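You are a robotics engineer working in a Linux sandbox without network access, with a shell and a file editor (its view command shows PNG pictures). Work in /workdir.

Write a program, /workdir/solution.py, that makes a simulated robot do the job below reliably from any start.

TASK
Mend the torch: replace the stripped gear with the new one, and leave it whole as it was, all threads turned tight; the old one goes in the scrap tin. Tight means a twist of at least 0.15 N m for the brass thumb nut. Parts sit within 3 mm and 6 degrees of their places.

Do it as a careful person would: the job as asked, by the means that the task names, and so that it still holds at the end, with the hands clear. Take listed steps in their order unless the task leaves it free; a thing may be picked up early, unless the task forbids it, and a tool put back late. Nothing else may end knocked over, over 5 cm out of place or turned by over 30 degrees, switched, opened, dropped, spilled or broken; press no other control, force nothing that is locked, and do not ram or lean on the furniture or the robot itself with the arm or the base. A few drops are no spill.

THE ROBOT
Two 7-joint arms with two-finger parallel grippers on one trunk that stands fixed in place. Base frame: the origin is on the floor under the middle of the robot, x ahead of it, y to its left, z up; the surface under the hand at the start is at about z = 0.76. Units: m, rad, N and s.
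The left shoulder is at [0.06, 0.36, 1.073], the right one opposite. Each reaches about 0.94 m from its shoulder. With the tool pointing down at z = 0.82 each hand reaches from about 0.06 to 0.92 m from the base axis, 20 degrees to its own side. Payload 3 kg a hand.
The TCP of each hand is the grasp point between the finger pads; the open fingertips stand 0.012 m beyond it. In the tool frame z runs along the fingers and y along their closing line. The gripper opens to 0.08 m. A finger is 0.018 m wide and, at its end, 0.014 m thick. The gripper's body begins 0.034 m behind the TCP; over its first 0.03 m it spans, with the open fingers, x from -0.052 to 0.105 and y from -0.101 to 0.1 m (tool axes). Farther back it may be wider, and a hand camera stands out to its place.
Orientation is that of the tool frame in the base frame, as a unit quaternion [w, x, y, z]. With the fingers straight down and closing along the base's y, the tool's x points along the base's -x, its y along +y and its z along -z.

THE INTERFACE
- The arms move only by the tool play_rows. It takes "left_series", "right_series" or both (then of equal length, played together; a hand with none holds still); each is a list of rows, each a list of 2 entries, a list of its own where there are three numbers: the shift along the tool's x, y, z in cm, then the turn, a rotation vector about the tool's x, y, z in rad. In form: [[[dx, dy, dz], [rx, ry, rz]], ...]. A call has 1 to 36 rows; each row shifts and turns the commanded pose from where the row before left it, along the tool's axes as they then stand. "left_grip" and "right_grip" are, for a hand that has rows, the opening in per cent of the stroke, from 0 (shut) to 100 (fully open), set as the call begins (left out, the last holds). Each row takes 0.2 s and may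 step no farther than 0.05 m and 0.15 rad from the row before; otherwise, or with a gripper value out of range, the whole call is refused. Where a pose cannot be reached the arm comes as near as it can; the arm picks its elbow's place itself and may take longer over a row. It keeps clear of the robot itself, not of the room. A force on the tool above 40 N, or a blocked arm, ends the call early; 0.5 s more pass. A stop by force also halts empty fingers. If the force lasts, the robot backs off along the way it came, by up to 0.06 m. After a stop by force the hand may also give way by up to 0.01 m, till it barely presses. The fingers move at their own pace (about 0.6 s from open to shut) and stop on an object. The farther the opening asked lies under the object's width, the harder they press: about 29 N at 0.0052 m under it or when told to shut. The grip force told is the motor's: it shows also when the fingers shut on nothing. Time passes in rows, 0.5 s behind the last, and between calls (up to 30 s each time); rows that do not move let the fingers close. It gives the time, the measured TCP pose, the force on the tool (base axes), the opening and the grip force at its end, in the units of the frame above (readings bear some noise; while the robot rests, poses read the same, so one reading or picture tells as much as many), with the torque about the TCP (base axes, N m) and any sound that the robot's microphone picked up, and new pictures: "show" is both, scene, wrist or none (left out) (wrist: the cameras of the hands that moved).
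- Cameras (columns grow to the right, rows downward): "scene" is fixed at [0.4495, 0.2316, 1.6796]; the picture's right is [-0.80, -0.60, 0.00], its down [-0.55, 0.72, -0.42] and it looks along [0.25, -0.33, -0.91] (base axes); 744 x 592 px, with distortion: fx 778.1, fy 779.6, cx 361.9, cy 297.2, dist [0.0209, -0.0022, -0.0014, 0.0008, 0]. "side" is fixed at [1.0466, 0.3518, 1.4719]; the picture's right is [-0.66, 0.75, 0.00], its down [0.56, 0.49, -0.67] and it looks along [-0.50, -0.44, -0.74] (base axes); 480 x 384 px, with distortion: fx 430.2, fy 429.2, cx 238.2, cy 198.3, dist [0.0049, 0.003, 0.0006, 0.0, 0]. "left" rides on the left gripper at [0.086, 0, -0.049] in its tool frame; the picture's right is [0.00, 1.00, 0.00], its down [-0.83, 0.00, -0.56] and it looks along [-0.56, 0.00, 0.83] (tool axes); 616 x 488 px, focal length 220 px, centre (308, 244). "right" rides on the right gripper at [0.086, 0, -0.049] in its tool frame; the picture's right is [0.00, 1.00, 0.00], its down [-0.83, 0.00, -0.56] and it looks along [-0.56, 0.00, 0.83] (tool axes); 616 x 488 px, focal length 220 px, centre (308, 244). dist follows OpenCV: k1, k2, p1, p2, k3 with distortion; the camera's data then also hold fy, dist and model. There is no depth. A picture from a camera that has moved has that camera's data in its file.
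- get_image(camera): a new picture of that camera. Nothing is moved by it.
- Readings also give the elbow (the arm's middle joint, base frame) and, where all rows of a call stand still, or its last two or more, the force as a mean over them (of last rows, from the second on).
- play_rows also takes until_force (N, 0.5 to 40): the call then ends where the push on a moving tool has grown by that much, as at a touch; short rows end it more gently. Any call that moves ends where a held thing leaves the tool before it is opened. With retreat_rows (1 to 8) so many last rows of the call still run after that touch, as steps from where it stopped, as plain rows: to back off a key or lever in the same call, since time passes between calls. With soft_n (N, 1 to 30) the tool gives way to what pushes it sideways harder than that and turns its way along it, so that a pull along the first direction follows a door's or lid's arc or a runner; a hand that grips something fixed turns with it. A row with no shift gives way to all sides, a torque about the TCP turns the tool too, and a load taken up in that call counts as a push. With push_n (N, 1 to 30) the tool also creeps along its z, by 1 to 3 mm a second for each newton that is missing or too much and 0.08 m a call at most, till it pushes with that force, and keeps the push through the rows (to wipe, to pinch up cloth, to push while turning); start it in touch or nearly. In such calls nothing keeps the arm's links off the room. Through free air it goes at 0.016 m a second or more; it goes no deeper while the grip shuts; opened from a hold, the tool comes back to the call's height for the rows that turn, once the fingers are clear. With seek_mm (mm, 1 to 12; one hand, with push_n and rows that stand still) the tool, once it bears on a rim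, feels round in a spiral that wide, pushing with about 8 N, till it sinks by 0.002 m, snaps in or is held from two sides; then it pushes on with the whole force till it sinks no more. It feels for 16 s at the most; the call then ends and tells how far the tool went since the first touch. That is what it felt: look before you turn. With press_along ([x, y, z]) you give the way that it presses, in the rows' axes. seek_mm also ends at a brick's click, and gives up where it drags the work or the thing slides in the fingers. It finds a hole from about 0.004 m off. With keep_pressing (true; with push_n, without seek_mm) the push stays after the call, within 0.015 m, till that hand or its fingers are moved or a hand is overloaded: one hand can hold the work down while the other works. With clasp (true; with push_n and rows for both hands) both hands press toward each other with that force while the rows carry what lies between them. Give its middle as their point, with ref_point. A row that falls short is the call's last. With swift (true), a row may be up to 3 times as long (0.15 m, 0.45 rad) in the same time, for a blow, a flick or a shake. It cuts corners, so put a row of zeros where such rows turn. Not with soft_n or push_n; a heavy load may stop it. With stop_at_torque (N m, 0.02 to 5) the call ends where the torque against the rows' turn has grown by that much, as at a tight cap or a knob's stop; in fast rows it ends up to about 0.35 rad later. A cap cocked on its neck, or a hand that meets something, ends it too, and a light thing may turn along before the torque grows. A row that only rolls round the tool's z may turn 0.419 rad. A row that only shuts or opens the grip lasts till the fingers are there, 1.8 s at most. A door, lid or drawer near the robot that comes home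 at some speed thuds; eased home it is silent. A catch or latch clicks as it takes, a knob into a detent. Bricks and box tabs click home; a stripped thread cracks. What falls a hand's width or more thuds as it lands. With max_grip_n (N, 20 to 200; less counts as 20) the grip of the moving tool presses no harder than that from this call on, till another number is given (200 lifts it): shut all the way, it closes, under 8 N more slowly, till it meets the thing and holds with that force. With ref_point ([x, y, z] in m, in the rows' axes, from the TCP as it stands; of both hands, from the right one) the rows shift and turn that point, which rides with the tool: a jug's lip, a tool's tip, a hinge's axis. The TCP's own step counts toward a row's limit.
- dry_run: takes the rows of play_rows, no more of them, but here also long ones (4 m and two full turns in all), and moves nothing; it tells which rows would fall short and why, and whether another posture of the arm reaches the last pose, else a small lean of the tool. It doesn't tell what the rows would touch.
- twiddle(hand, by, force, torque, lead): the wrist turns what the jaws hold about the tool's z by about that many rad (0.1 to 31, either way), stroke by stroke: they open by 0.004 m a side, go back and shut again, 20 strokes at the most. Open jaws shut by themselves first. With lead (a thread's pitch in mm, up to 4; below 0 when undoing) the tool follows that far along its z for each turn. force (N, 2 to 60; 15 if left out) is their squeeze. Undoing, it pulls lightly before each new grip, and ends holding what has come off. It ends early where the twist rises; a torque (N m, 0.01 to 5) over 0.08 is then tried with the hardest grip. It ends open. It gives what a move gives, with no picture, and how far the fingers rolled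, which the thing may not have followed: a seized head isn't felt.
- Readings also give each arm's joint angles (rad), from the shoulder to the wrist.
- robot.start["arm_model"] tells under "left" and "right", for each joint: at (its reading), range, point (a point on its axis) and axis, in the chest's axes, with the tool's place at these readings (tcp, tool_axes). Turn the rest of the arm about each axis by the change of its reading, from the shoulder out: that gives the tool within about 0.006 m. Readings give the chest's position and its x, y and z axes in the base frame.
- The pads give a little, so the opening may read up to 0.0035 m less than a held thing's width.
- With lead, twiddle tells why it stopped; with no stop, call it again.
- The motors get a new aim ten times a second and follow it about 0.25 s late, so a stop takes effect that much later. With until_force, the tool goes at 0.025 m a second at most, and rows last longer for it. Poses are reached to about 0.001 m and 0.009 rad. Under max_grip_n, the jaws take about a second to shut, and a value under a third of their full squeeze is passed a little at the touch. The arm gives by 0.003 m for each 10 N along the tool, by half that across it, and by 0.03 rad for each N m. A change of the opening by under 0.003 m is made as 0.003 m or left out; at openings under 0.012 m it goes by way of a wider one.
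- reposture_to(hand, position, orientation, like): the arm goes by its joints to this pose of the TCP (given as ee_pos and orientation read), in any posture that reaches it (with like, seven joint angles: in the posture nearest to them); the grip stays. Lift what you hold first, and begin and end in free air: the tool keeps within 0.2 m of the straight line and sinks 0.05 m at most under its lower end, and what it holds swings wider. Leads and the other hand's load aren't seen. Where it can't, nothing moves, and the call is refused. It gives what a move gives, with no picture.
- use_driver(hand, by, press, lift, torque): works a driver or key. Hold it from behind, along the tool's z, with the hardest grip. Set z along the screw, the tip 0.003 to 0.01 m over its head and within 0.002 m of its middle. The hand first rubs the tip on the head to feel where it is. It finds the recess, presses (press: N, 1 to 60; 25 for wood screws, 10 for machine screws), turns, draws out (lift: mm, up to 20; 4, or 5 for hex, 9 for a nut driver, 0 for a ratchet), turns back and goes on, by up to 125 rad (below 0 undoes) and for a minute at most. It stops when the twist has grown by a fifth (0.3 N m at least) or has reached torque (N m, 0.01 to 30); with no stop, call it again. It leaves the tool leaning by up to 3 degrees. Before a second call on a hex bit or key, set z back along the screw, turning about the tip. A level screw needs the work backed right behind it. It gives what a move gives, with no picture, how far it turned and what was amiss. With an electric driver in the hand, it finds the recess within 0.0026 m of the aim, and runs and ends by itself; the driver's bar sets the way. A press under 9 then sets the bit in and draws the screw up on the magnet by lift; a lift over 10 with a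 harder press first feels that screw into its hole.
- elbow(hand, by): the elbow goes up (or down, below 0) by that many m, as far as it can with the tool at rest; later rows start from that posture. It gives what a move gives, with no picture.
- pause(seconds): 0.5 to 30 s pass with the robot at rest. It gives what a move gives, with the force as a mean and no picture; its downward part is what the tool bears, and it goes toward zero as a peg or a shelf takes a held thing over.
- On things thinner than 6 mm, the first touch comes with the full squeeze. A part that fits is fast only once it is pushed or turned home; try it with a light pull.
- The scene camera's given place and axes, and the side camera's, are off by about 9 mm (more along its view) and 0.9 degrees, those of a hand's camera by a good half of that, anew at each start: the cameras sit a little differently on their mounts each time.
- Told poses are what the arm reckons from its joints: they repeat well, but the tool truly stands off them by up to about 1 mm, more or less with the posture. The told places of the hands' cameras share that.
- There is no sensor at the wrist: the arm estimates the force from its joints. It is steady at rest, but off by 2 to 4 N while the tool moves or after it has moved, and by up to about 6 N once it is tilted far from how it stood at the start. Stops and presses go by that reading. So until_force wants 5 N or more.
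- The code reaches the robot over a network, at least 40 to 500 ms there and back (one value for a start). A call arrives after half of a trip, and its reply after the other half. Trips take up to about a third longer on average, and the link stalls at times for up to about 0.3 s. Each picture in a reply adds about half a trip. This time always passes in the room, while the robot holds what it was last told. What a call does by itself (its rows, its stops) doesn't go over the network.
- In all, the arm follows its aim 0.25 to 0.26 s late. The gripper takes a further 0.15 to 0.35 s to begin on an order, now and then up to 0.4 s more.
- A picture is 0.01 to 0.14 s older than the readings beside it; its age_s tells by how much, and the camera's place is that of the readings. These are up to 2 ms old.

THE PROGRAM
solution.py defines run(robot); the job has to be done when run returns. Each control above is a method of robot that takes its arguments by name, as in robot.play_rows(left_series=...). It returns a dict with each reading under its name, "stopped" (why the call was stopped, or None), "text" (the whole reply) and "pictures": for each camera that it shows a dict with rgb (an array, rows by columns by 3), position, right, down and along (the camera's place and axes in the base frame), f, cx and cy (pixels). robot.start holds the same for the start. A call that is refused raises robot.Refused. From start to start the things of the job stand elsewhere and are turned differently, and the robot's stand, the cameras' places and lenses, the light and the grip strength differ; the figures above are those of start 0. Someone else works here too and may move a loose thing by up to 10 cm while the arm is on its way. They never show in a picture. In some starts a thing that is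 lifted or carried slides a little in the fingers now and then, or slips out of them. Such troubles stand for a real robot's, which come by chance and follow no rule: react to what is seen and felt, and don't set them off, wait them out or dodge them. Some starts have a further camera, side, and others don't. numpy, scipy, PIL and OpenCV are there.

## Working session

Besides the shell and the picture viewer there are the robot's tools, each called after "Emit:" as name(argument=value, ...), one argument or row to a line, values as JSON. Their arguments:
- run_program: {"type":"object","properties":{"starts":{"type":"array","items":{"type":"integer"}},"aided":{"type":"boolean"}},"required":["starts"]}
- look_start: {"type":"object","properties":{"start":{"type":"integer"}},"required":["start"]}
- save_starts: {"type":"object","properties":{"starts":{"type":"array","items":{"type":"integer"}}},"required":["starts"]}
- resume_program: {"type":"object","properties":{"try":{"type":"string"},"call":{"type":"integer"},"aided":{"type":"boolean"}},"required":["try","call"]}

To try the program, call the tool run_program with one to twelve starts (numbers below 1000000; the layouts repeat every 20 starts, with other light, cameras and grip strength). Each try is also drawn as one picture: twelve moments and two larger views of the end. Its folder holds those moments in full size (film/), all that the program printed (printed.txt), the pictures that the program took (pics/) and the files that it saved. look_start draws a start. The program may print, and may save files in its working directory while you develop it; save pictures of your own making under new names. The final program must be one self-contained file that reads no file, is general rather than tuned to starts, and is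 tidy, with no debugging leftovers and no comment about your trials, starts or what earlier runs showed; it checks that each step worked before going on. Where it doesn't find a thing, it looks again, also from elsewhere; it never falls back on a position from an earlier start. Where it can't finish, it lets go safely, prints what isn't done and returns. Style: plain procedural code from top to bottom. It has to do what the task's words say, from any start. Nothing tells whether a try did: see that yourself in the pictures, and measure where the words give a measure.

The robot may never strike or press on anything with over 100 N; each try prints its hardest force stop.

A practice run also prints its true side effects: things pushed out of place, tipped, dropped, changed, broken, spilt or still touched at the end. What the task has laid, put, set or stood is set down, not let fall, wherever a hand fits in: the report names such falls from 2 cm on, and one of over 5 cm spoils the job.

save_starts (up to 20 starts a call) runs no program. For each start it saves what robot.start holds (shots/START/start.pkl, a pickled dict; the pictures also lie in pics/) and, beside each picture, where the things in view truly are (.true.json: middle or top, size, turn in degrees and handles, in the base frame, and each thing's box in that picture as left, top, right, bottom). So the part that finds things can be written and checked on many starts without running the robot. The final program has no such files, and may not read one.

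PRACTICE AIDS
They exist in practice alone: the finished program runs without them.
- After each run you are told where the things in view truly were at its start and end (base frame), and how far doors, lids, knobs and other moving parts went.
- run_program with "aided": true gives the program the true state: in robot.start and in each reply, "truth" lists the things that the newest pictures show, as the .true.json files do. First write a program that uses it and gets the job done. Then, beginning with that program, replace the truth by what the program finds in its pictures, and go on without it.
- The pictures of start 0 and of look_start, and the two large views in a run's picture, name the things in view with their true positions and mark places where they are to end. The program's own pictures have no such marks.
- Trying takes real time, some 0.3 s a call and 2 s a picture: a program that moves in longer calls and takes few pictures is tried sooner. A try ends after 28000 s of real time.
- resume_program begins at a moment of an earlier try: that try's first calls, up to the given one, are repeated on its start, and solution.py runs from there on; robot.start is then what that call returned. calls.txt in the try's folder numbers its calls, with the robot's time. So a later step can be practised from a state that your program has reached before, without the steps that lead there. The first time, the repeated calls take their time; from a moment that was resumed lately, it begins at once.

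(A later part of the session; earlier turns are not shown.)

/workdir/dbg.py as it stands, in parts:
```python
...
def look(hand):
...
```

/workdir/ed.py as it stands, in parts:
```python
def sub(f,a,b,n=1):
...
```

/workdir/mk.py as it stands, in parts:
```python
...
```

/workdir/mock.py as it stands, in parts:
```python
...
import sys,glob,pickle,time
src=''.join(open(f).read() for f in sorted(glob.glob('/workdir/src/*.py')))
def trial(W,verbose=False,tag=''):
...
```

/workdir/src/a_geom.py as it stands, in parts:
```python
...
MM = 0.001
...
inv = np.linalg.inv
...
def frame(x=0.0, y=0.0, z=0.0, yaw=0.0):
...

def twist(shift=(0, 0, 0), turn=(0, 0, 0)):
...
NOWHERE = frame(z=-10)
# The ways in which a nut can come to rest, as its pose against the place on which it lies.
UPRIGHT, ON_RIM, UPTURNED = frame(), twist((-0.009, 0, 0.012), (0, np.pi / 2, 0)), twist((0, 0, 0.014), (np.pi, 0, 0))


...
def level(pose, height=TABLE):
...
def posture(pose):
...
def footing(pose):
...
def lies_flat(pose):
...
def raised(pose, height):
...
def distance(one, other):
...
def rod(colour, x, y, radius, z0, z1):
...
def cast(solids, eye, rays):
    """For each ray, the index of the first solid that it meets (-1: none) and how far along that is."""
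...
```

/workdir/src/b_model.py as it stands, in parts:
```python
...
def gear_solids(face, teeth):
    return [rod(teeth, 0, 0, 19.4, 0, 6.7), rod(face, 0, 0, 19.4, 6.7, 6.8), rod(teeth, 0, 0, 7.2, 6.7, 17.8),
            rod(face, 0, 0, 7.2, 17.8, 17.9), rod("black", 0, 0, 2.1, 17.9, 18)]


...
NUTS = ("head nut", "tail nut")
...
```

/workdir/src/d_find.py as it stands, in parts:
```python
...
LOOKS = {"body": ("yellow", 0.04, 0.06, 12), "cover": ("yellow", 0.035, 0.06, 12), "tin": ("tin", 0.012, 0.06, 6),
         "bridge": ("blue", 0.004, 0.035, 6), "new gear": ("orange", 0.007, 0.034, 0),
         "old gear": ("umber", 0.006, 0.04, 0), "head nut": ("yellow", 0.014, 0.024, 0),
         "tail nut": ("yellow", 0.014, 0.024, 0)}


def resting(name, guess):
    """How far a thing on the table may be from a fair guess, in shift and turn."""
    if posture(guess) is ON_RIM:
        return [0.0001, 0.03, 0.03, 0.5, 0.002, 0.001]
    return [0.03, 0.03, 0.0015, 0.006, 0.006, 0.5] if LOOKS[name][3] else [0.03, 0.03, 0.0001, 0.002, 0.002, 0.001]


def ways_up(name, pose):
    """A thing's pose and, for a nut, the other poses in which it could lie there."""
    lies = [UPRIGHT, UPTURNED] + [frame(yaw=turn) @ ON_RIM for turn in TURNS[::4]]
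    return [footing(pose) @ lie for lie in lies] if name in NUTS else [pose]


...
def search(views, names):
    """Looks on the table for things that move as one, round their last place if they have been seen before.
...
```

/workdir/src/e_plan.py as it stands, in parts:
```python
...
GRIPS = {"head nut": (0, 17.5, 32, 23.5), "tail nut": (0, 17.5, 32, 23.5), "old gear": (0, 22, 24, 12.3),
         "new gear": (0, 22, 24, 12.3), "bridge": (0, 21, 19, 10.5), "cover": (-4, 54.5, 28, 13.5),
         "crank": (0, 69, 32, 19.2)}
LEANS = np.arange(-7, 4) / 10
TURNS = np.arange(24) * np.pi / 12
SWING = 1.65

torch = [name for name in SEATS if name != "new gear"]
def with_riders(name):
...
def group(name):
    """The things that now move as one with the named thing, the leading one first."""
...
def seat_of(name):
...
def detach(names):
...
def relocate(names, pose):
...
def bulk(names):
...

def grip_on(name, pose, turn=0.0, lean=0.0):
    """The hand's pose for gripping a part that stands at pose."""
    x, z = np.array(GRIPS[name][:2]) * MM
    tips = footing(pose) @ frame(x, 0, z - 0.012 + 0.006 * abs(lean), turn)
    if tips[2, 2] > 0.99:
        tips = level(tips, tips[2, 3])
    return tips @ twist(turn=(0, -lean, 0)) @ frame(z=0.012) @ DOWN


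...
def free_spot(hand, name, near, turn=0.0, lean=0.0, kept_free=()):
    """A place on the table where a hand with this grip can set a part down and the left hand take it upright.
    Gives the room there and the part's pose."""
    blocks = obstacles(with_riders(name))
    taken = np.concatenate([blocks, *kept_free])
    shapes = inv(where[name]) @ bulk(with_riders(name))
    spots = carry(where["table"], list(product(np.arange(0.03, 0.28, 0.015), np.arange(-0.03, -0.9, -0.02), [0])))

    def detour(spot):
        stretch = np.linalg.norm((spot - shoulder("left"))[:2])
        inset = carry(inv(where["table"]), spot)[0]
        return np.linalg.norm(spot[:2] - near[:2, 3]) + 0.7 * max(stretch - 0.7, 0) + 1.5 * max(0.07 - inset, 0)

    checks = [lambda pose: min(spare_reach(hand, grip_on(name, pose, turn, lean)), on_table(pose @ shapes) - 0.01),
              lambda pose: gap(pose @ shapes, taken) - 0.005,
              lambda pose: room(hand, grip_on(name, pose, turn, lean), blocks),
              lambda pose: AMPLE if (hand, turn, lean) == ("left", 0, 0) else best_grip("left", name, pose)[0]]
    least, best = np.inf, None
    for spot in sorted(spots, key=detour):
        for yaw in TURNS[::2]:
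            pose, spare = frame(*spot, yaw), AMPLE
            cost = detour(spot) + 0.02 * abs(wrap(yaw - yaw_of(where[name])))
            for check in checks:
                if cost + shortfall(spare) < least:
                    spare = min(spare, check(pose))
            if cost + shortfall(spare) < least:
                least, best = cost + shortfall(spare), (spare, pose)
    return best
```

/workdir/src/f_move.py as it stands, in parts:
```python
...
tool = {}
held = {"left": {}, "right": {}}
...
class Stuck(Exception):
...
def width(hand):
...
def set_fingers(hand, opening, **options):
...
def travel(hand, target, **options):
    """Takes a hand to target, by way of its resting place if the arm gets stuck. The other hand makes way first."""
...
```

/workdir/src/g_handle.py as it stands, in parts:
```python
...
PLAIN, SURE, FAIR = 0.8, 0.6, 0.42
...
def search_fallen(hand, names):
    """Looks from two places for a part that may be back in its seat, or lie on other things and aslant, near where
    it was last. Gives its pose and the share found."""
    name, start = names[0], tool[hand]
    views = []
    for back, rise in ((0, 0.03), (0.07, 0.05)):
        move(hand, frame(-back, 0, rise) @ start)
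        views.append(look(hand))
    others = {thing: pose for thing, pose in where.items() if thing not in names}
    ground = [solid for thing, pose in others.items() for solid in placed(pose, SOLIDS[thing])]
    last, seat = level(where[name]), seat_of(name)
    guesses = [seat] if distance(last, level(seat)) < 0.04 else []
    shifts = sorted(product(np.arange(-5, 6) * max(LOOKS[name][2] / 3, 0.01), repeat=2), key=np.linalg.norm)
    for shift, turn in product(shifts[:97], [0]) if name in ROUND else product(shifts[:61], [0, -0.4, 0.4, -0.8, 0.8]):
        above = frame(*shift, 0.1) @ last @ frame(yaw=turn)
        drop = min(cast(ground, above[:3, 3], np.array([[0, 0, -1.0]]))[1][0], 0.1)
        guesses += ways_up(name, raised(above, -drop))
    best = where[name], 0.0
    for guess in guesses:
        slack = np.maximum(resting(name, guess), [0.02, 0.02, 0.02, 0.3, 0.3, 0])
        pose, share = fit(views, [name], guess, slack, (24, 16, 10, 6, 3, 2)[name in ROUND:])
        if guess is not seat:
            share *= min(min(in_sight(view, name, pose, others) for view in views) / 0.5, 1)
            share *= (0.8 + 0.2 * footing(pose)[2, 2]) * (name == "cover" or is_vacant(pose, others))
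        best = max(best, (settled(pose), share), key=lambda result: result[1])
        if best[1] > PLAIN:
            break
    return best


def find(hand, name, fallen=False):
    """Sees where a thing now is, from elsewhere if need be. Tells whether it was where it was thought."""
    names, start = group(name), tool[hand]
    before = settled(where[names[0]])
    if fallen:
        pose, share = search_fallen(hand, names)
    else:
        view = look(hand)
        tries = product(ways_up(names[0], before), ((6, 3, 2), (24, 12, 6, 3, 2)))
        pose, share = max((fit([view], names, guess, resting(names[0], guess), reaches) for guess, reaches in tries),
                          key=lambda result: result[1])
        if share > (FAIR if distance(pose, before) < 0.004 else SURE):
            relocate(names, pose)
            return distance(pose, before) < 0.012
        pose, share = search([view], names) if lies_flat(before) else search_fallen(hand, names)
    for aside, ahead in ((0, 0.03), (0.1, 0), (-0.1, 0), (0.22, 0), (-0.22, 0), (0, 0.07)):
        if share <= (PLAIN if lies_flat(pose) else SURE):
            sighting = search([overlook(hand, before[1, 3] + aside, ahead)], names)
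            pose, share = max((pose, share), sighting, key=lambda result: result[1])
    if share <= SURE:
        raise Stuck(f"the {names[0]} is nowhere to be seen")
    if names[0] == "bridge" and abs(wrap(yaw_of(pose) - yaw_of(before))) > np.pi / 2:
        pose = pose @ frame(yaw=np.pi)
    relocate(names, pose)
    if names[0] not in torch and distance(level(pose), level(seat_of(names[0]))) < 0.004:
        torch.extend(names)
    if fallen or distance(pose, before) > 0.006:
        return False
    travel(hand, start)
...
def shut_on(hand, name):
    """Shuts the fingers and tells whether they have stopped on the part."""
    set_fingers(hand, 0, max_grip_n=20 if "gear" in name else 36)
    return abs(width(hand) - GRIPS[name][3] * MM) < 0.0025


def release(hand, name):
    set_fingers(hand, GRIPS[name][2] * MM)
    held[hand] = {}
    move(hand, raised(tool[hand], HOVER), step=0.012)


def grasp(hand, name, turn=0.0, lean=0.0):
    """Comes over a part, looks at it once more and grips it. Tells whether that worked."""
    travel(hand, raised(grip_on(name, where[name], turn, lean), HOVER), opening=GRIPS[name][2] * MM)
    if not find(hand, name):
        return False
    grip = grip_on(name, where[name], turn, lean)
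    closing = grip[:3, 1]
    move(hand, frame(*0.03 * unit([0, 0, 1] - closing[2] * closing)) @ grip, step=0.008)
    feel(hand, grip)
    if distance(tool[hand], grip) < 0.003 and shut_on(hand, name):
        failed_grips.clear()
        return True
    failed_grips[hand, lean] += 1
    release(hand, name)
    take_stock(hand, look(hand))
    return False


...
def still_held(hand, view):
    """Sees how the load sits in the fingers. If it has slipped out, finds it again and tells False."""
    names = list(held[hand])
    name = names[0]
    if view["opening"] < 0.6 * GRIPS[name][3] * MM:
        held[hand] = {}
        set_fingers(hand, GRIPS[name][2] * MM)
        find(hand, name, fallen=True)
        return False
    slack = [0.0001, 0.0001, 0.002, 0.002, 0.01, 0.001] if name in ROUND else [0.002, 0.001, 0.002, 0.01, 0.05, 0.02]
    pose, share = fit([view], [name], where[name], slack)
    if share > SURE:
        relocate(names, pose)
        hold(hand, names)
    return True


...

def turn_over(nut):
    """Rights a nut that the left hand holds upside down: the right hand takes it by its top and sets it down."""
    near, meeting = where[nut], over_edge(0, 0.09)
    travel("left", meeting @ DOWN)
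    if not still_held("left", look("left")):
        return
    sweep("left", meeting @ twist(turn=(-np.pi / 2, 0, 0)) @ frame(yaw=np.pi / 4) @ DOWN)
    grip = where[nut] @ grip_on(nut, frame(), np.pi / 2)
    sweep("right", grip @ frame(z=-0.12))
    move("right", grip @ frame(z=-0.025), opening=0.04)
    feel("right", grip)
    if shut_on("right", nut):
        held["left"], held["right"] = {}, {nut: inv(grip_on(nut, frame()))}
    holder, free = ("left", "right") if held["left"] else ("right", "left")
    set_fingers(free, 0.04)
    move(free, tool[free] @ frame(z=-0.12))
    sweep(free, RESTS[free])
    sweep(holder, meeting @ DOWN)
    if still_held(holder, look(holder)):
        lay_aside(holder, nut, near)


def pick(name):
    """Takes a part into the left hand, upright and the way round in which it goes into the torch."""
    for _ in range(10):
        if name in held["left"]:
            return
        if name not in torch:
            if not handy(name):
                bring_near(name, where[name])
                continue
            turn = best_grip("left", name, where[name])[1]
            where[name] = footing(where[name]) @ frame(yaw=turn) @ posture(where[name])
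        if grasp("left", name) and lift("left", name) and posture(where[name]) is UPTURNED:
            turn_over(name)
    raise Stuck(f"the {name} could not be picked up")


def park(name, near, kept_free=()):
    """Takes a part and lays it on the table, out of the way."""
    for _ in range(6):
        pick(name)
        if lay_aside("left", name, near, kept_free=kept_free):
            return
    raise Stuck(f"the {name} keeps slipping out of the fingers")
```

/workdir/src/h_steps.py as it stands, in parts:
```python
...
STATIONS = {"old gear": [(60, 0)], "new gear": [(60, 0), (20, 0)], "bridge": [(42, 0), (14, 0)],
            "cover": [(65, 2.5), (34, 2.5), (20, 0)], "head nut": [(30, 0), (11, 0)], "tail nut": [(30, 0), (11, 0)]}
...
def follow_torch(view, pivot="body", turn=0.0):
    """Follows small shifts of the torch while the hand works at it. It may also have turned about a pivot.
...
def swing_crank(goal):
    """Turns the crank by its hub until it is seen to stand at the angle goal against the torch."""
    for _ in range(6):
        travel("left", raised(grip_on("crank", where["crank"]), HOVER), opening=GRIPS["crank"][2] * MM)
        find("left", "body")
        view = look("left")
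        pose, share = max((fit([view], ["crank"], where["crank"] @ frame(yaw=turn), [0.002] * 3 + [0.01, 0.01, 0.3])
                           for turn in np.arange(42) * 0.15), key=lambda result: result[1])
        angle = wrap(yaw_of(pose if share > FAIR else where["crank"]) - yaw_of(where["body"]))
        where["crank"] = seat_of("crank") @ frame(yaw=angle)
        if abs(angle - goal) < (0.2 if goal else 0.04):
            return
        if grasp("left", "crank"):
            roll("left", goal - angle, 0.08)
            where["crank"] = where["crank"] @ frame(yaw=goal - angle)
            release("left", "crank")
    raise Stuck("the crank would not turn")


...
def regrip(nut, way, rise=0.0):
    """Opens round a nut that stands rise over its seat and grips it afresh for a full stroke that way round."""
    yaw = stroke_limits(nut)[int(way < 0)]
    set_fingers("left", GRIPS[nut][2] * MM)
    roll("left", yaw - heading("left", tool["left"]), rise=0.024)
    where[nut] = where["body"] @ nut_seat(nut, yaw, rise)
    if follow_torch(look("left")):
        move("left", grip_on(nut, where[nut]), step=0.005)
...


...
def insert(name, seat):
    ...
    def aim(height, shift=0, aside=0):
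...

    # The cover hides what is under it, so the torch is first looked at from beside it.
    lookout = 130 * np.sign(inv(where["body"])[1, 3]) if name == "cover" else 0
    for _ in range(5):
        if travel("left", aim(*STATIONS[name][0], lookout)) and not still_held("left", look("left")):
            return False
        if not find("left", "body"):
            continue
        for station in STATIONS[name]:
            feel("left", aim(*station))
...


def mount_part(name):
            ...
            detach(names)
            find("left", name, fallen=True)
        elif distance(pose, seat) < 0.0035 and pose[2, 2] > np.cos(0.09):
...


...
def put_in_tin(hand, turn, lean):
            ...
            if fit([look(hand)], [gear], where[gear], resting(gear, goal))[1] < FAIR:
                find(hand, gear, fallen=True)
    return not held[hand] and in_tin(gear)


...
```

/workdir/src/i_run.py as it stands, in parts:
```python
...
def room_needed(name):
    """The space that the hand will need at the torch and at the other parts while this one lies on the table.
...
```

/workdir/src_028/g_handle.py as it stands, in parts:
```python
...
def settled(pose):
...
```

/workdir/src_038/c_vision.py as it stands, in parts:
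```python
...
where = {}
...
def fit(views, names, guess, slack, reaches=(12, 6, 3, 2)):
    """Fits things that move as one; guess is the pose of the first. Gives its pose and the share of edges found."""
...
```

```bash
cd /workdir && cp -r src src_042 && cat > e2.py <<'E'
from ed import sub
sub('a_geom','''# The ways in which a nut can come to rest, as its pose against the place on which it lies.
UPRIGHT, ON_RIM, UPTURNED = frame(), twist((-0.009, 0, 0.012), (0, np.pi / 2, 0)), twist((0, 0, 0.014), (np.pi, 0, 0))
''','''# The ways in which a small part can come to rest, as its pose against the place on which it lies.
UPRIGHT = frame()
ON_RIM = twist((-0.009, 0, 0.012), (0, np.pi / 2, 0))
UPTURNED = frame(z=0.015, yaw=-np.pi / 2) @ twist(turn=(np.pi, 0, 0))
TOPPLED = twist((0, 0, 0.0025), (0.7, 0, 0)) @ UPTURNED
''')
sub('b_model','''    return [rod(teeth, 0, 0, 19.4, 0, 6.7), rod(face, 0, 0, 19.4, 6.7, 6.8), rod(teeth, 0, 0, 7.2, 6.7, 17.8),
            rod(face, 0, 0, 7.2, 17.8, 17.9), rod("black", 0, 0, 2.1, 17.9, 18)]''',
'''    return [rod(face, 0, 0, 19.4, 0, 0.02), rod(teeth, 0, 0, 19.4, 0.02, 6.7), rod(face, 0, 0, 19.4, 6.7, 6.8),
            rod(teeth, 0, 0, 7.2, 6.7, 17.8), rod(face, 0, 0, 7.2, 17.8, 17.9), rod("black", 0, 0, 2.1, 17.9, 18),
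            rod("black", 0, 0, 2.1, -0.1, 0)]''')
sub('d_find','''         "tail nut": ("yellow", 0.014, 0.024, 0)}
''','''         "tail nut": ("yellow", 0.014, 0.024, 0)}

fallen = set()
''')
sub('d_find','''    """A thing's pose and, for a nut, the other poses in which it could lie there."""
    lies = [UPRIGHT, UPTURNED] + [frame(yaw=turn) @ ON_RIM for turn in TURNS[::4]]
    return [footing(pose) @ lie for lie in lies] if name in NUTS else [pose]
''','''    """A thing's pose and, if it is a nut or has had a fall, the other poses in which it could lie there."""
    if name in NUTS:
        lies = [UPRIGHT, UPTURNED] + [frame(yaw=turn) @ ON_RIM for turn in TURNS[::4]]
    elif name not in fallen or name == "cover":
        lies = [posture(pose)]
    elif name == "bridge":
        lies = [frame(yaw=turn) @ lie for turn in (0, np.pi / 2) for lie in (UPTURNED, UPRIGHT)]
    else:
        lies = [UPRIGHT, UPTURNED]
    return [footing(pose) @ lie for lie in lies]
''')
sub('d_find','''    return [0.03, 0.03, 0.0015, 0.006, 0.006, 0.5] if LOOKS[name][3] else [0.03, 0.03, 0.0001, 0.002, 0.002, 0.001]
''','''    if LOOKS[name][3]:
        return [0.03, 0.03, 0.0015, 0.006, 0.006, 0.5]
    return [0.03, 0.03, 0.0001 if posture(guess) is UPRIGHT else 0.001, 0.002, 0.002, 0.001]
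''')
sub('e_plan','''         "crank": (0, 69, 32, 19.2)}
''','''         "crank": (0, 69, 32, 19.2)}
# A gear or the bridge that lies upside down is gripped across its plate instead.
PLATE_GRIP = (0, 19, 52, 37.5)
''')
sub('e_plan','''def grip_on(name, pose, turn=0.0, lean=0.0):
    """The hand's pose for gripping a part that stands at pose."""
    x, z = np.array(GRIPS[name][:2]) * MM
''','''def grip_sizes(name, pose):
    return MM * np.array(PLATE_GRIP if name not in NUTS and posture(pose) is UPTURNED else GRIPS[name])


def opening_for(name):
    return grip_sizes(name, where[name])[2]


def width_of(name):
    return grip_sizes(name, where[name])[3]


def grip_on(name, pose, turn=0.0, lean=0.0):
    """The hand's pose for gripping a part that stands at pose."""
    x, z = grip_sizes(name, pose)[:2]
''')
sub('e_plan','''    shapes = inv(where[name]) @ bulk(with_riders(name))''','''    shapes = inv(footing(where[name])) @ bulk(with_riders(name))''')
g='g_handle'
sub(g,'''        above = frame(*shift, 0.1) @ last @ frame(yaw=turn)
        drop = min(cast(ground, above[:3, 3], np.array([[0, 0, -1.0]]))[1][0], 0.1)
        guesses += ways_up(name, raised(above, -drop))
''','''        above = frame(*shift, 0.1) @ last @ frame(yaw=turn)
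        place = raised(above, -min(cast(ground, above[:3, 3], np.array([[0, 0, -1.0]]))[1][0], 0.1))
        guesses += ways_up(name, place) + [place @ frame(yaw=way) @ TOPPLED for way in TURNS[::4] if "gear" in name]
''')
sub(g,'''def find(hand, name, fallen=False):
    """Sees where a thing now is, from elsewhere if need be. Tells whether it was where it was thought."""
    names, start = group(name), tool[hand]
    before = settled(where[names[0]])
    if fallen:
        pose, share = search_fallen(hand, names)
    else:
        view = look(hand)
        tries = product(ways_up(names[0], before), ((6, 3, 2), (24, 12, 6, 3, 2)))
        pose, share = max((fit([view], names, guess, resting(names[0], guess), reaches) for guess, reaches in tries),
                          key=lambda result: result[1])
        if share > (FAIR if distance(pose, before) < 0.004 else SURE):
            relocate(names, pose)
            return distance(pose, before) < 0.012
        pose, share = search([view], names) if lies_flat(before) else search_fallen(hand, names)
''','''def fit_nearby(view, names, place):
    """Fits things that rest at or close to a place, whichever way up. Gives the first one's pose and the share found."""
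    best = place, 0.0
    for guess, reaches in product(ways_up(names[0], place), ((6, 3, 2), (24, 12, 6, 3, 2))):
        pose, share = fit([view], names, guess, resting(names[0], guess), reaches)
        if share > best[1] and (posture(pose) is posture(place) or abs(pose - guess)[2, 3] < 0.005):
            best = pose, share
    return best


def find(hand, name, dropped=False):
    """Sees where a thing now is, from elsewhere if need be. Tells whether it was where it was thought."""
    names, start = group(name), tool[hand]
    before = settled(where[names[0]])
    if dropped:
        fallen.add(name)
        pose, share = search_fallen(hand, names)
    else:
        view = look(hand)
        pose, share = fit_nearby(view, names, before)
        if share > (FAIR if distance(pose, before) < 0.004 else SURE):
            relocate(names, pose)
            return distance(pose, before) < 0.012
        pose, share = search_fallen(hand, names) if names[0] in fallen else search([view], names)
''')
sub(g,'''    if share <= SURE:
        raise Stuck(f"the {names[0]} is nowhere to be seen")''','''    if share <= (FAIR if names[0] in fallen else SURE):
        raise Stuck(f"the {names[0]} is nowhere to be seen")''')
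sub(g,'''    relocate(names, pose)
    if names[0] not in torch and distance(level(pose), level(seat_of(names[0]))) < 0.004:
        torch.extend(names)
    if fallen or distance(pose, before) > 0.006:
''','''    seat = seat_of(names[0])
    if names[0] not in torch and distance(level(pose), level(seat)) < 0.004:
        torch.extend(names)
        pose = frame(*(seat - pose)[:2, 3]) @ pose if pose[2, 2] > 0.99 else pose
    relocate(names, pose)
    if dropped or distance(pose, before) > 0.006:
''')
sub(g,'''abs(width(hand) - GRIPS[name][3] * MM) < 0.0025''','''abs(width(hand) - width_of(name)) < 0.0025''')
sub(g,'''def release(hand, name):
    set_fingers(hand, GRIPS[name][2] * MM)''','''def release(hand, name):
    set_fingers(hand, opening_for(name))''')
sub(g,'''HOVER), opening=GRIPS[name][2] * MM)
    if not find(hand, name):
        return False
''','''HOVER), opening=opening_for(name))
    lie = posture(where[name])
    if not find(hand, name) or posture(where[name]) is not lie:
        return False
''')
sub(g,'''< 0.6 * GRIPS[name][3] * MM:
        held[hand] = {}
        set_fingers(hand, GRIPS[name][2] * MM)
        find(hand, name, fallen=True)''','''< 0.6 * width_of(name):
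        held[hand] = {}
        set_fingers(hand, opening_for(name))
        find(hand, name, dropped=True)''')
s=open('src/g_handle.py').read()
a=s.index('def turn_over'); b=s.index('def pick(')
t=s[a:b].replace('Rights a nut that','Rights a part that').replace('grip_on(nut, frame(), np.pi / 2)','grip_on(nut, frame())').replace('set_fingers(free, 0.04)','set_fingers(free, 0.06)').replace('nut','name')
open('src/g_handle.py','w').write(s[:a]+t+s[b:])
h='h_steps'
sub(h,'''opening=GRIPS["crank"][2] * MM''','''opening=opening_for("crank")''')
sub(h,'''set_fingers("left", GRIPS[nut][2] * MM)''','''set_fingers("left", opening_for(nut))''')
sub(h,'''find("left", name, fallen=True)''','''find("left", name, dropped=True)''')
sub(h,'''find(hand, gear, fallen=True)''','''find(hand, gear, dropped=True)''')
sub(h,'''    # The cover hides what is under it, so the torch is first looked at from beside it.
    lookout = 130 * np.sign(inv(where["body"])[1, 3]) if name == "cover" else 0
    for _ in range(5):
        if travel("left", aim(*STATIONS[name][0], lookout)) and not still_held("left", look("left")):
            return False
        if not find("left", "body"):
            continue
''','''    for attempt in range(6):
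        # The cover hides most of the torch, which after a miss is therefore looked for from beside it.
        lookout = 130 * np.sign(inv(where["body"])[1, 3]) if name == "cover" and attempt else 0
        if travel("left", aim(*STATIONS[name][0], lookout)) and not still_held("left", look("left")):
            return False
        if not (follow_torch(look("left")) if name == "cover" and not attempt else find("left", "body")):
            continue
''')
sub(h,'''    for _ in range(6):
        ways = [(min(spare''','''    for _ in range(6):
        if posture(where["old gear"]) is UPTURNED:
            park("old gear", where["tin"])
        ways = [(min(spare''')
E
cat ed.py; python3 e2.py && grep -n "GRIPS\|fallen" src/*.py && awk 'length>120{print FILENAME": "FNR}' src/*.py
```

```text
def sub(f,a,b,n=1):
    f='/workdir/'+f
    s=open(f).read(); assert a in s,(f,a); open(f,'w').write(s.replace(a,b) if n==0 else s.replace(a,b,n))Traceback (most recent call last):
  File "/workdir/e2.py", line 2, in <module>
    sub('a_geom','''# The ways in which a nut can come to rest, as its pose against the place on which it lies.
    ~~~^^^^^^^^^^^^^^^^^^^^^^^^^^^^^^^^^^^^^^^^^^^^^^^^^^^^^^^^^^^^^^^^^^^^^^^^^^^^^^^^^^^^^^^^^^^^^^^^^^^^^^^^
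    UPRIGHT, ON_RIM, UPTURNED = frame(), twist((-0.009, 0, 0.012), (0, np.pi / 2, 0)), twist((0, 0, 0.014), (np.pi, 0, 0))
    ^^^^^^^^^^^^^^^^^^^^^^^^^^^^^^^^^^^^^^^^^^^^^^^^^^^^^^^^^^^^^^^^^^^^^^^^^^^^^^^^^^^^^^^^^^^^^^^^^^^^^^^^^^^^^^^^^^^^^^
    ...<4 lines>...
    TOPPLED = twist((0, 0, 0.0025), (0.7, 0, 0)) @ UPTURNED
    ^^^^^^^^^^^^^^^^^^^^^^^^^^^^^^^^^^^^^^^^^^^^^^^^^^^^^^^
    ''')
    ^^^^
  File "/workdir/ed.py", line 3, in sub
    s=open(f).read(); assert a in s,(f,a); open(f,'w').write(s.replace(a,b) if n==0 else s.replace(a,b,n))
      ~~~~^^^
FileNotFoundError: [Errno 2] No such file or directory: '/workdir/a_geom'
```

```bash
cd /workdir && cat > ed.py <<'E'
import os
def sub(f,a,b,n=1):
    f='/workdir/'+f
    if not os.path.exists(f): f=f.replace('/workdir/','/workdir/src/')+'.py'
    s=open(f).read(); assert a in s,(f,a); open(f,'w').write(s.replace(a,b) if n==0 else s.replace(a,b,n))
E
python3 e2.py && grep -n "GRIPS\|fallen" src/*.py | cut -c1-150 && awk 'length>120{print FILENAME": "FNR}' src/*.py; cat t25.py; cat mock.py | head -70
```

```text
src/d_find.py:107:fallen = set()
src/d_find.py:123:    elif name not in fallen or name == "cover":
src/e_plan.py:20:GRIPS = {"head nut": (0, 17.5, 32, 23.5), "tail nut": (0, 17.5, 32, 23.5), "old gear": (0, 22, 24, 12.3),
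src/e_plan.py:107:    return MM * np.array(PLATE_GRIP if name not in NUTS and posture(pose) is UPTURNED else GRIPS[name])
src/g_handle.py:48:def search_fallen(hand, names):
src/g_handle.py:93:        fallen.add(name)
src/g_handle.py:94:        pose, share = search_fallen(hand, names)
src/g_handle.py:101:        pose, share = search_fallen(hand, names) if names[0] in fallen else search([view], names)
src/g_handle.py:106:    if share <= (FAIR if names[0] in fallen else SURE):
src/g_handle.py: 79
from dev import *
import dev
run='039_start97'
F=[F for F in fits(run) if F['views'][-1]['call']==247][0]
restore(run,F)
for n in ('cover','crank','head nut','tail nut'): torch.remove(n)
n=len(picfiles(run,'left'))
V=[PV(run,'left',k,.028) for k in range(n-8,n)]
def pp(p): return f"{p[:3,3]*1e3} yaw {np.degrees(yaw_of(p)):.0f} tilt {np.degrees(untwist(inv(level(p))@p)[3:5])}"
for x,y,a in ((.594,.048,-78),(.62,.02,-95),(.56,.15,-10),(.6,.1,-46)):
    relocate(['cover','crank'],frame(x,y,.836,np.radians(a)))
    it=iter(V[:2])
    dev.move=lambda *a,**k:None; dev.look=lambda h:next(it); tool['left']=V[0]['tool']
    t=time.time(); p,s=search_fallen('left',['cover','crank']); print('fallen',pp(p),round(s,2),round(time.time()-t))
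relocate(['cover','crank'],p)
for w in ways_to_grip('cover')[:4]: print(w)
"""kinematic mock: perfect vision, checks reach / clearance along every row"""
import sys,glob,pickle,time
src=''.join(open(f).read() for f in sorted(glob.glob('/workdir/src/*.py')))
def trial(W,verbose=False,tag=''):
    G={}; exec(compile(src,'solution','exec'),G); np=G['np']; globals().update({k:G[k] for k in('frame','twist','inv','gap','yaw_of')})
    where,tool,held=G['where'],G['tool'],G['held']; out=[]; wd={'left':.03,'right':.03}; S={'worst':(1,''),'reach':(1,''),'calls':0,'rows':0,'looks':0,'top':0}; stack=[]
    def survey(): where.update(W)
    def play(hand,rows,opening=None,**o):
        S['calls']+=1; S['rows']+=len(rows)
        if opening is not None: wd[hand]=opening
        for sh,tu in rows:
            assert np.linalg.norm(sh)<=5 and (np.linalg.norm(tu)<=.15 or (np.linalg.norm(sh)+abs(tu[0])+abs(tu[1])==0 and abs(tu[2])<=.419)),(sh,tu)
            G['set_tool'](hand,tool[hand]@twist(np.array(sh)/100,tu))
            r=G['spare_reach'](hand,tool[hand]); S['reach']=min(S['reach'],(r,'/'.join(stack)))
            if held[hand]: S['top']=max(S['top'],min(where[n][2,3] for n in held[hand])-.76)
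            for n in where:
                if n in held[hand] or n=='table': continue
                g=gap(tool[hand]@(G['HAND'] if 'travel' in stack or n=='leaflet' else G['HAND'][6:]),G['bulk']([n]))
                if held[hand] and 'travel' in stack: g=min(g,gap(G['bulk'](held[hand]),G['bulk']([n])))
                if n not in G['torch'] or 'travel' in stack or g<.002: S['worst']=min(S['worst'],(g,n+' '+'/'.join(stack)))
        if 'stop_at_torque' in o and abs(rows[0][1][2])<.1: return 'torque'
    def look(hand): S['looks']+=1; return {'opening':wd[hand]}
    def shut_on(hand,name): wd[hand]=G['GRIPS'][name][3]*1e-3; S['calls']+=1; return True
    G.update(sweep=lambda h,t:G['set_tool'](h,t),survey=survey,play=play,look=look,shut_on=shut_on,width=lambda h:wd[h],note=lambda r:None,fit=lambda v,n,g,*a:(where['body']@G['SEATS'][n[0]] if n[0] in G['torch'] and n[0]!='crank' else where[n[0]],1.),print=lambda *a:out.append(' '.join(map(str,a))))
    G['take_stock']=lambda *a:False
    G['drags_torch']=lambda nut,way,most,**o: not any(x.startswith('unscrew') for x in stack)
    pp=lambda T:f"({T[0,3]:.3f},{T[1,3]:.3f},{np.degrees(yaw_of(T)):.0f})"
    def wrapf(n):
        f=G[n]
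        def g(*a,**k):
            stack.append(n+''.join(':'+x for x in a if isinstance(x,str))); t=time.time()
            try: r=f(*a,**k)
            finally: stack.pop()
            if n=='free_spot' and 'later_spots' not in stack: out.append(f"{a[0][0]}:{a[1]}{pp(r[1]) if r[1] is not None else None}{r[0]*1e3:.0f}"+(f"/{time.time()-t:.0f}s" if time.time()-t>2 else ''))
            if n=='best_torch_place': out.append('shift'+str(((r-where['body'])[:2,3]*1e3).round())+'%.0fdeg '%np.degrees(yaw_of(inv(where['body'])@r))+'%.0f'%(1e3*min(G['room']('left',p,G['obstacles'](G['torch']+['new gear'])) for p in G['work_poses'](r)[:8])))
            if n=='stroke_limits' and a[0] not in S: S[a[0]]=1; out.append('%.1f'%(r[1]-r[0]))
            if n=='put_in_tin': out.append('TIN %s %.0f'%(a[0][0],1e3*G['tin_goal'](*a)[0]))
            if n=='grasp' and (a[0]=='right' or len(a)>3 and a[3]): out.append(f'[{a[0]} {a[1]} {a[3]}]')
            return r
        G[n]=g
    for n in('travel','free_spot','best_torch_place','stroke_limits','grasp','set_down','insert','unscrew','tighten','lift','slide_torch','swing_crank','bring_near','scrap_old_gear','later_spots','put_in_tin'): wrapf(n)
    tool.update(G['RESTS'])
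    class R: start=None; Refused=KeyboardInterrupt
    t=time.time(); G['run'](R)
    print(tag,' '.join(out),f"\n     gap {S['worst'][0]*1e3:.0f} {S['worst'][1]}; reach {S['reach'][0]*1e3:.0f} {S['reach'][1]}; calls {S['calls']} looks {S['looks']} rows {S['rows']} top {S['top']:.3f} {time.time()-t:.0f}s",flush=True)
if __name__=='__main__':
    L=pickle.load(open('layouts.pkl','rb'))
    for s in sys.argv[1:] or L: trial(L[int(s)],tag=str(s))
```

```bash
cd /workdir && python3 - <<'E'
from ed import sub
sub('g_handle','''"""Fits things that rest at or close to a place, whichever way up. Gives the first one's pose and the share found."""''','''"""Fits things that rest close to a place, whichever way up. Gives the first one's pose and the share found."""''')
E
for s in 111 118 103 113 106; do d=runs/042_start$s; n=$(grep -n DROP $d/log.txt | tail -1 | cut -d: -f1); head -$n $d/log.txt | grep "^ck" | tail -1; sed -n "$n,$((n+1))p" $d/log.txt | tr -s ' '| cut -c1-70; t=$(sed -n "$((n+1))p" $d/log.txt | sed 's/[^[]*\[\([0-9]*\)\].*/\1/'); awk -v t=$t '$2>t-1.5&&$2<t+1.5' $d/calls.txt | tr '\n' ';'; echo; done
```

```text
ck10 mount_part new gear call 381 t=670 real=952
 DROP bridge (632.9 133.8 832.7 y-61.9) w 0.0
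 #391 [685] l n=10 (633.5 132.4 853.6 y-62.0) F=[0.3, -0.2, 0.5] Tz=0.
390 683.6 s play_rows;391 685.0 s play_rows;392 685.7 s play_rows;
ck7 take_out cover call 249 t=503 real=785
 DROP bridge (722.1 221.6 857.6 y-96.0) w 0.0
 #261 [532] l n=20 (721.9 221.3 878.7 y-96.2) F=[0.0, -1.7, -0.6] Tz=0
260 530.8 s play_rows;261 532.0 s play_rows;262 532.8 s play_rows;
ck9 take_old_gear_out  call 364 t=775 real=1134
 DROP new gear (668.9 49.4 831.6 y-44.5) w 0.0
 #386 [816] l n=14 (669.3 49.2 852.7 y-44.9) F=[-0.7, -0.7, -2.3] Tz=0
385 814.6 s play_rows;386 816.4 s play_rows;387 817.3 s play_rows;
ck8 take_out bridge call 281 t=580 real=945
 DROP old gear (630.5 70.0 831.8 y-83.7) w 0.0
 #291 [599] l n=18 (630.3 70.1 853.4 y-83.7) F=[0.0, -0.1, -0.6] Tz=-0
291 599.0 s play_rows;292 599.8 s play_rows;
ck9 take_old_gear_out  call 311 t=596 real=891
 DROP new gear (721.2 234.3 820.9 y-88.2) w 0.0
 #325 [620] l n=11 {'until_force': 7} (721.2 233.7 842.4 y-88.1) F=[-1
325 620.0 s play_rows;
```

```bash
cd /workdir && cat > x5.py <<'E'
# dev: resume right after a drop; the first step begins with the search for the part
_X={'todo':True}
def _after(f,nm):
    def g(*a):
        if _X['todo']:
            _X['todo']=False; name=nm or a[0]; names=with_riders(name); detach(names)
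            relocate(names,tool['left']@inv(grip_on(name,frame())))
            held['left']={}; set_fingers('left',opening_for(name)); find('left',name,dropped=True)
            if f.__name__=='take_out': return park(name,where['body'],room_needed(name))
        return f(*a)
    return g
take_out=_after(take_out,None); take_old_gear_out=_after(take_old_gear_out,'old gear'); mount_part=_after(mount_part,None)
E
python3 mk.py extra=x5.py ck=runs/042_start111/ck10.pkl stop=12; cat lg.sh
```

```text
# lg.sh run from-pattern to-pattern
sed -n "/$2/,/$3/p" runs/$1/log.txt | grep -v "tin_goal" | sed "s/stopped in row//; s/(left hand)://; s/the force on the tool changed.*/TOUCH/; s/{'until_force': 7}/uf/; s/ tilt 0//; s/^ *//; s/ Tz=[-0-9.]*//; s/ g=[0-9.]*//; s/  */ /g; s/{'max_grip_n': \([0-9]*\)}/g\1/" | grep -v "^[<>] find" | cut -c1-${4:-150}
```

Emit:
resume_program(
  try="042_start111",
  call=391,
  aided=true,
)

```text
start 111: the program ran to its end; ended at 864 s after 85 calls; force stops 0; side effects: none; picture: runs/043_start111/film.png
truly, at the start (base frame, m): torch body middle [0.666, 0.153, 0.792], turned -68.0 degrees; new gear middle [0.694, -0.015, 0.769], turned -123.0 degrees; torch cover middle [0.677, 0.128, 0.798], turned -68.0 degrees; brass thumb nut middle [0.654, 0.183, 0.818], turned -68.0 degrees; brass thumb nut middle [0.707, 0.055, 0.818], turned -68.0 degrees; torch crank middle [0.692, 0.09, 0.842], turned -68.0 degrees; scrap top [0.729, -0.18, 0.764], turned -56.0 degrees; scrap tin middle [0.729, -0.18, 0.771], turned -56.0 degrees; pepper mill middle [0.97, -0.15, 0.85], turned 90.0 degrees; leaflet middle [0.841, 0.111, 0.905], turned -91.0 degrees
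truly, at the end (base frame, m): torch body middle [0.652, 0.161, 0.792], turned -63.0 degrees; new gear middle [0.66, 0.146, 0.781], turned -19.0 degrees; torch cover middle [0.663, 0.137, 0.798], turned -63.0 degrees; brass thumb nut middle [0.714, 0.368, 0.767], turned 173.0 degrees; brass thumb nut middle [0.593, -0.012, 0.767], turned 176.0 degrees; torch crank middle [0.69, 0.119, 0.842], turned 21.0 degrees; stripped gear middle [0.654, -0.132, 0.769], turned -50.0 degrees; scrap top [0.729, -0.18, 0.764], turned -56.0 degrees; leaflet middle [0.841, 0.111, 0.905], turned -91.0 degrees; marmalade jar middle [0.98, 0.05, 0.822], turned -90.0 degrees; scrap tin middle [0.729, -0.18, 0.771], turned -56.0 degrees; dial middle [0.87, 0.42, 0.808], turned to 0.0 degrees (shut 0.0, open 355.0); kitchen timer middle [0.87, 0.42, 0.777], turned -110.0 degrees; butter dish lid middle [1.01, 0.27, 0.804], turned 100.0 degrees; butter dish middle [1.01, 0.27, 0.768], turned 100.0 degrees; salt shaker middle [0.99, -0.07, 0.804], turned 90.0 degrees
truly, parts that move: dial turns from 0 (shut) to 355 (open) degrees: 0 at the start, 0 to 0 on the way, 0 at the end
```

```bash
cd /workdir && cat > sh.sh <<'E'
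# sh.sh run [width]: short log
grep -v "^ *#.* n=1 " runs/$1/log.txt | grep -v "^ *#.*F=.*[0-9] *$" | grep -v "^ *#.*\] *$"| grep -v "> search\|> free_spot\|EXTRA\|> find\|take_stock" | sed "s/stopped in row//; s/(left hand)://; s/the force on the tool ch.*/TOUCH/; s/{'until_force': 7}/uf/; s/ tilt 0//; s/^ *//; s/ Tz=[-0-9.]*//; s/ g=[0-9.]*//; s/ d=\[[^]]*\]//; s/  */ /g" | awk '/^fit@/{k=$1 $2 $3; sub(/q=.*/,"",k); match($0,/q=[0-9.]+/); q=substr($0,RSTART+2,4); if(k==pk){ if(q>pq){pq=q; pl=$0}; next} if(pl)print pl; pk=k; pq=q; pl=$0; next} {if(pl)print pl; pl=""; pk=""; print}' | cut -c1-${2:-130}
E
bash sh.sh 043_start111 | head -90
```

```text
> mount_part bridge
< search_fallen [(613.3 28.6 775.0 y-87.3 T180), 0.9135] 156s
< find False 156s
> pick bridge
> bring_near bridge (613.3 28.6 775.0 y-87.3 T180)
< free_spot [0.0100, (608.9 47.7 760.0 y-120.0)] 0s
> grasp left bridge 0.0000 0.0000
fit@388 bridge q=0.95 (614.2 29.0 771.1 y92.3) err [ 1.2 -1. 11.1] 179.3 tilt 180
< find True 2s
< grasp True 23s
> lift left bridge
look@393 held bridge err [ 0.2 -1. -0.7] 0.5 tilt 180 w=0.0371
fit@393 bridge q=1.00 (612.9 29.3 794.1 y-87.5 T179) err [-0. -0.7 -0.9] 0.5 tilt 180
< lift True 3s
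> lay_aside left bridge (613.3 28.6 775.0 y-87.3 T180) 0.0000 0.0000 []
< free_spot [0.0100, (608.9 47.7 760.0 y-120.0)] 0s
> set_down left bridge (608.9 47.7 760.0 y-120.0)
look@395 held bridge err [-0.2 -0.7 0.4] 0.2 tilt 179 w=0.0371
fit@395 bridge q=0.97 (608.8 47.1 805.3 y150.2 T180) err [-0.2 -0.8 0.3] 0.2 tilt 179
< set_down True 11s
< lay_aside True 11s
> grasp left bridge
fit@400 bridge q=0.99 (609.5 46.7 774.9 y150.1 T180) err [-0.5 -1.3 -0.1] 0.1 tilt 180
< find True 2s
< grasp True 6s
> lift left bridge
look@405 held bridge err [-0.3 -0.7 -0.2] 0.2 tilt 180 w=0.0371
fit@405 bridge q=0.96 (609.6 47.0 794.4 y150.2 T180) err [-0.4 -1.1 -0.6] 0.2 tilt 180
< lift True 3s
> turn_over bridge
look@407 held bridge err [ 0.8 -0.2 -0.3] 0.2 tilt 180 w=0.0371
fit@407 bridge q=0.99 (626.1 -0.3 995.5 y-89.9 T180) err [ 1.2 -0.3 -0.5] 0.1 tilt 180
look@417 held bridge err [ 2. -0.1 0.8] 0.0 w=0.0109
fit@417 bridge q=0.85 (622.6 -0.2 977.5 y0.2) err [ 0.6 -0.2 -0.5] 0.2
> lay_aside right bridge (609.6 47.0 794.4 y150.2 T180)
< free_spot [0.0100, (608.9 47.7 760.0 y30.0)] 0s
> set_down right bridge (608.9 47.7 760.0 y30.0)
look@419 held bridge err [ 0.1 0.3 -0.5] -0.3 tilt 1 w=0.0109
fit@419 bridge q=0.96 (607.7 47.1 791.0 y29.6) err [-0.3 0.1 0. ] -0.4 tilt 1
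fit@419 tail nut q=0.85 (592.1 -12.3 759.9 y60.0) err [-0.9 -0.3 -0.1] 
< set_down True 10s
< lay_aside True 10s
> grasp left bridge
fit@426 bridge q=0.94 (610.3 48.1 760.4 y30.0) err [ 1.3 -0.9 0.4] 0.0
< find True 1s
< grasp True 14s
> lift left bridge
look@431 held bridge err [ 0.4 -0.1 0.6] 0.1 w=0.0109
fit@431 bridge q=0.92 (610.1 47.1 779.9 y30.0) err [ 0.1 -0.9 0.9] -0.0
< lift True 3s
> insert bridge (-23.5 0.0 31.0 y0.0)
look@433 held bridge err [ 0.4 -1. 0.5] -0.1 w=0.0109
fit@433 body q=0.84 (664.0 136.0 760.3 y-63.5) err [-0.1 -0.8 0.3] -0.5
< find True 2s
look@435 held bridge err [ 0.4 -0.8 1.6] 0.4 tilt 1 w=0.0109
fit@435 body q=0.82 (664.0 136.2 760.2 y-63.5) err [-0.1 -0.6 0.3] -0.5
fit@435 bridge q=0.93 (653.5 157.1 833.4 y-63.7) err [ 0.5 -0.9 1.4] 0.3 tilt 1
look@437 held bridge err [ 0.4 -1.7 1.3] 0.3 tilt 1 w=0.0109
fit@437 body q=0.67 (663.8 136.1 760.2 y-63.5) err [-0.2 -0.7 0.2] -0.5
fit@437 bridge q=0.93 (653.4 157.3 805.3 y-63.7) err [ 0.4 -1.7 1.3] 0.3 tilt 1
look@440 held bridge err [ 0.8 -1.4 0.4] 0.3 w=0.0109
fit@440 bridge q=0.75 (653.8 156.6 791.5 y-63.7) err [ 0.8 -1.4 0.5] 0.3
< insert True 17s
fit@443 body q=0.87 (664.0 135.9 761.2 y-63.4) err [-0.1 -1. 1.2] -0.4
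< find True 1s
fit@444 bridge q=0.94 (653.7 156.5 791.3 y-63.7) err [ 0.7 -1.5 0.3] 0.3
< mount_part None 285s
ck11 mount_part bridge call 444 t=833 real=1059
> mount_part cover
> pick cover
> grasp left cover
fit@446 cover q=0.75 (670.2 306.8 760.4 y-59.9) err [ 1.2 -1.2 0.4] 0.1
< find True 1s
< grasp True 6s
> lift left cover
look@451 held cover err [ 0.5 -1.5 0.7] 0.1 w=0.0133
fit@451 cover q=0.91 (670.7 307.0 780.5 y-60.0) err [ 0.7 -1. 0.5] 0.0
< lift True 5s
> insert cover (0.0 0.0 12.0 y0.0)
look@453 held cover err [ 0.4 -1.1 0.6] -0.5 w=0.0133
fit@453 body q=0.70 (664.0 136.0 760.6 y-63.5) err [-0. -0.8 0.6] -0.5
look@455 held cover err [ 0.9 -1. 0.7] -0.5 w=0.0133
fit@455 body q=0.76 (664.7 135.8 760.3 y-63.3) err [ 0.5 -1. 0.2] -0.3
fit@455 cover q=0.76 (664.9 134.1 837.6 y-63.5) err [ 0.9 -0.9 0.6] -0.5
look@457 held cover err [ 0.1 -1.3 1.3] -0.3 w=0.0133
fit@457 body q=0.61 (664.2 136.2 760.0 y-63.4) err [ 0.1 -0.7 -0.1] -0.4
fit@457 cover q=0.84 (665.2 133.7 806.4 y-63.3) err [ 0.2 -1.3 1.4] -0.3
look@459 held cover err [ 0.8 -0.8 0.7] -0.3 w=0.0133
fit@459 body q=0.70 (664.0 136.2 759.6 y-63.4) err [-0.1 -0.6 -0.5] -0.4
fit@459 cover q=0.83 (664.8 136.2 791.7 y-63.4) err [ 0.8 -0.8 0.7] -0.4
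```

```bash
cd /workdir && python3 mk.py extra=x5.py ck=runs/042_start103/ck9.pkl stop=10
```

```text
(no output)
```

Emit:
resume_program(
  try="042_start103",
  call=386,
  aided=true,
)

```text
start 103: the program ran to its end; ended at 889 s after 25 calls; force stops 0; side effects: none; picture: runs/044_start103/film.png
truly, at the start (base frame, m): torch body middle [0.641, 0.174, 0.792], turned -102.0 degrees; new gear middle [0.686, 0.003, 0.769], turned -155.0 degrees; torch cover middle [0.635, 0.148, 0.798], turned -102.0 degrees; brass thumb nut middle [0.647, 0.206, 0.818], turned -102.0 degrees; brass thumb nut middle [0.619, 0.07, 0.818], turned -102.0 degrees; torch crank middle [0.627, 0.107, 0.842], turned -102.0 degrees; scrap top [0.684, -0.121, 0.764], turned -79.0 degrees; scrap tin middle [0.684, -0.121, 0.771], turned -79.0 degrees; dial middle [0.87, 0.47, 0.808], turned to 0.0 degrees (shut 0.0, open 355.0); leaflet middle [0.816, 0.108, 0.905], turned -88.0 degrees; kitchen timer middle [0.87, 0.47, 0.777], turned -110.0 degrees
truly, at the end (base frame, m): torch body middle [0.651, 0.175, 0.792], turned -88.0 degrees; small white gear middle [0.651, 0.185, 0.781], turned -87.0 degrees; new gear middle [0.692, 0.037, 0.771], turned 104.0 degrees; blue gear bridge middle [0.58, 0.116, 0.767], turned -180.0 degrees; torch cover middle [0.594, -0.104, 0.786], turned -90.0 degrees; brass thumb nut middle [0.58, 0.356, 0.767], turned 43.0 degrees; brass thumb nut middle [0.669, 0.396, 0.767], turned 162.0 degrees; torch crank middle [0.609, -0.128, 0.826], turned 10.0 degrees; stripped gear middle [0.609, 0.418, 0.769], turned -81.0 degrees; scrap top [0.684, -0.121, 0.764], turned -79.0 degrees
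truly, parts that move: dial turns from 0 (shut) to 355 (open) degrees: 0 at the start, 0 to 0 on the way, 0 at the end
Stopped: the new gear lies where no hand can get at it. Not done: change the gear, close the torch, scrap the old gear, put the torch back.
```

```bash
cd /workdir && bash sh.sh 044_start103 | head -70; python3 mk.py extra=x5.py ck=runs/042_start118/ck7.pkl stop=8
```

```text
> mount_part new gear
< search_fallen [(693.8 40.2 774.9 y44.9 T147), 0.6976] 63s
< find False 63s
> pick new gear
> bring_near new gear (693.8 40.2 774.9 y44.9 T147)
< free_spot [0.0065, (578.9 37.2 760.0 y120.0)] 1s
> grasp left new gear 3.9270 0.2000
fit@371 new gear q=0.61 (692.8 40.7 776.3 y44.9 T147) err [-4.4 -2.6 15.7] tilt 137
< find True 2s
#373 [861] l n=8 uf (691.6 48.7 797.7 y-1.0 T26) F=[-3.2, 3.8, -1.3] w=0.052 STOP: 5 TOUCH
#374 [862] l n=5 uf (692.5 48.7 797.6 y-1.0 T26) F=[-2.5, 2.8, -0.6] w=0.052 STOP: 3 TOUCH
fit@377 cover q=0.69 (594.9 -103.8 760.3 y-90.3) err [0.9 0.2 0.3] -0.3
fit@377 tin q=0.80 (684.7 -121.8 759.7 y101.1) err [ 0.7 -0.8 -0.3] -179.9
fit@377 bridge q=1.00 (579.7 117.2 759.7 y-179.8) err [-0.3 1.2 -0.3] 0.2
fit@377 new gear q=0.67 (692.6 39.9 777.9 y44.9 T147) err [-4.6 -3.4 16.3] tilt 137
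< grasp False 30s
> bring_near new gear (692.8 40.7 776.3 y44.9 T147)
< free_spot [0.0097, (578.9 37.2 760.0 y90.0)] 1s
> grasp left new gear 4.1888 0.3000
fit@379 new gear q=0.64 (693.5 40.8 776.1 y44.9 T147) err [-3.7 -2.5 14.5] tilt 137
< find True 1s
#381 [873] l n=8 uf (690.8 43.9 795.0 y15.1 T19) F=[-1.5, 1.3, -1.2] w=0.052 STOP: 6 TOUCH
#382 [875] l n=4 uf (691.3 44.3 794.9 y14.6 T19) F=[-1.4, 1.3, -1.7] w=0.052 STOP: 3 TOUCH
fit@385 tin q=0.80 (683.9 -120.8 760.3 y101.4) err [-0.1 0.2 0.3] -179.6
fit@385 bridge q=1.00 (579.6 117.3 759.8 y-179.8) err [-0.4 1.3 -0.2] 0.2
fit@385 new gear q=0.50 (694.7 40.4 775.8 y44.9 T147) err [-3.5 -1.9 14.2] tilt 137
< grasp False 12s
> bring_near new gear (693.5 40.8 776.1 y44.9 T147)
```

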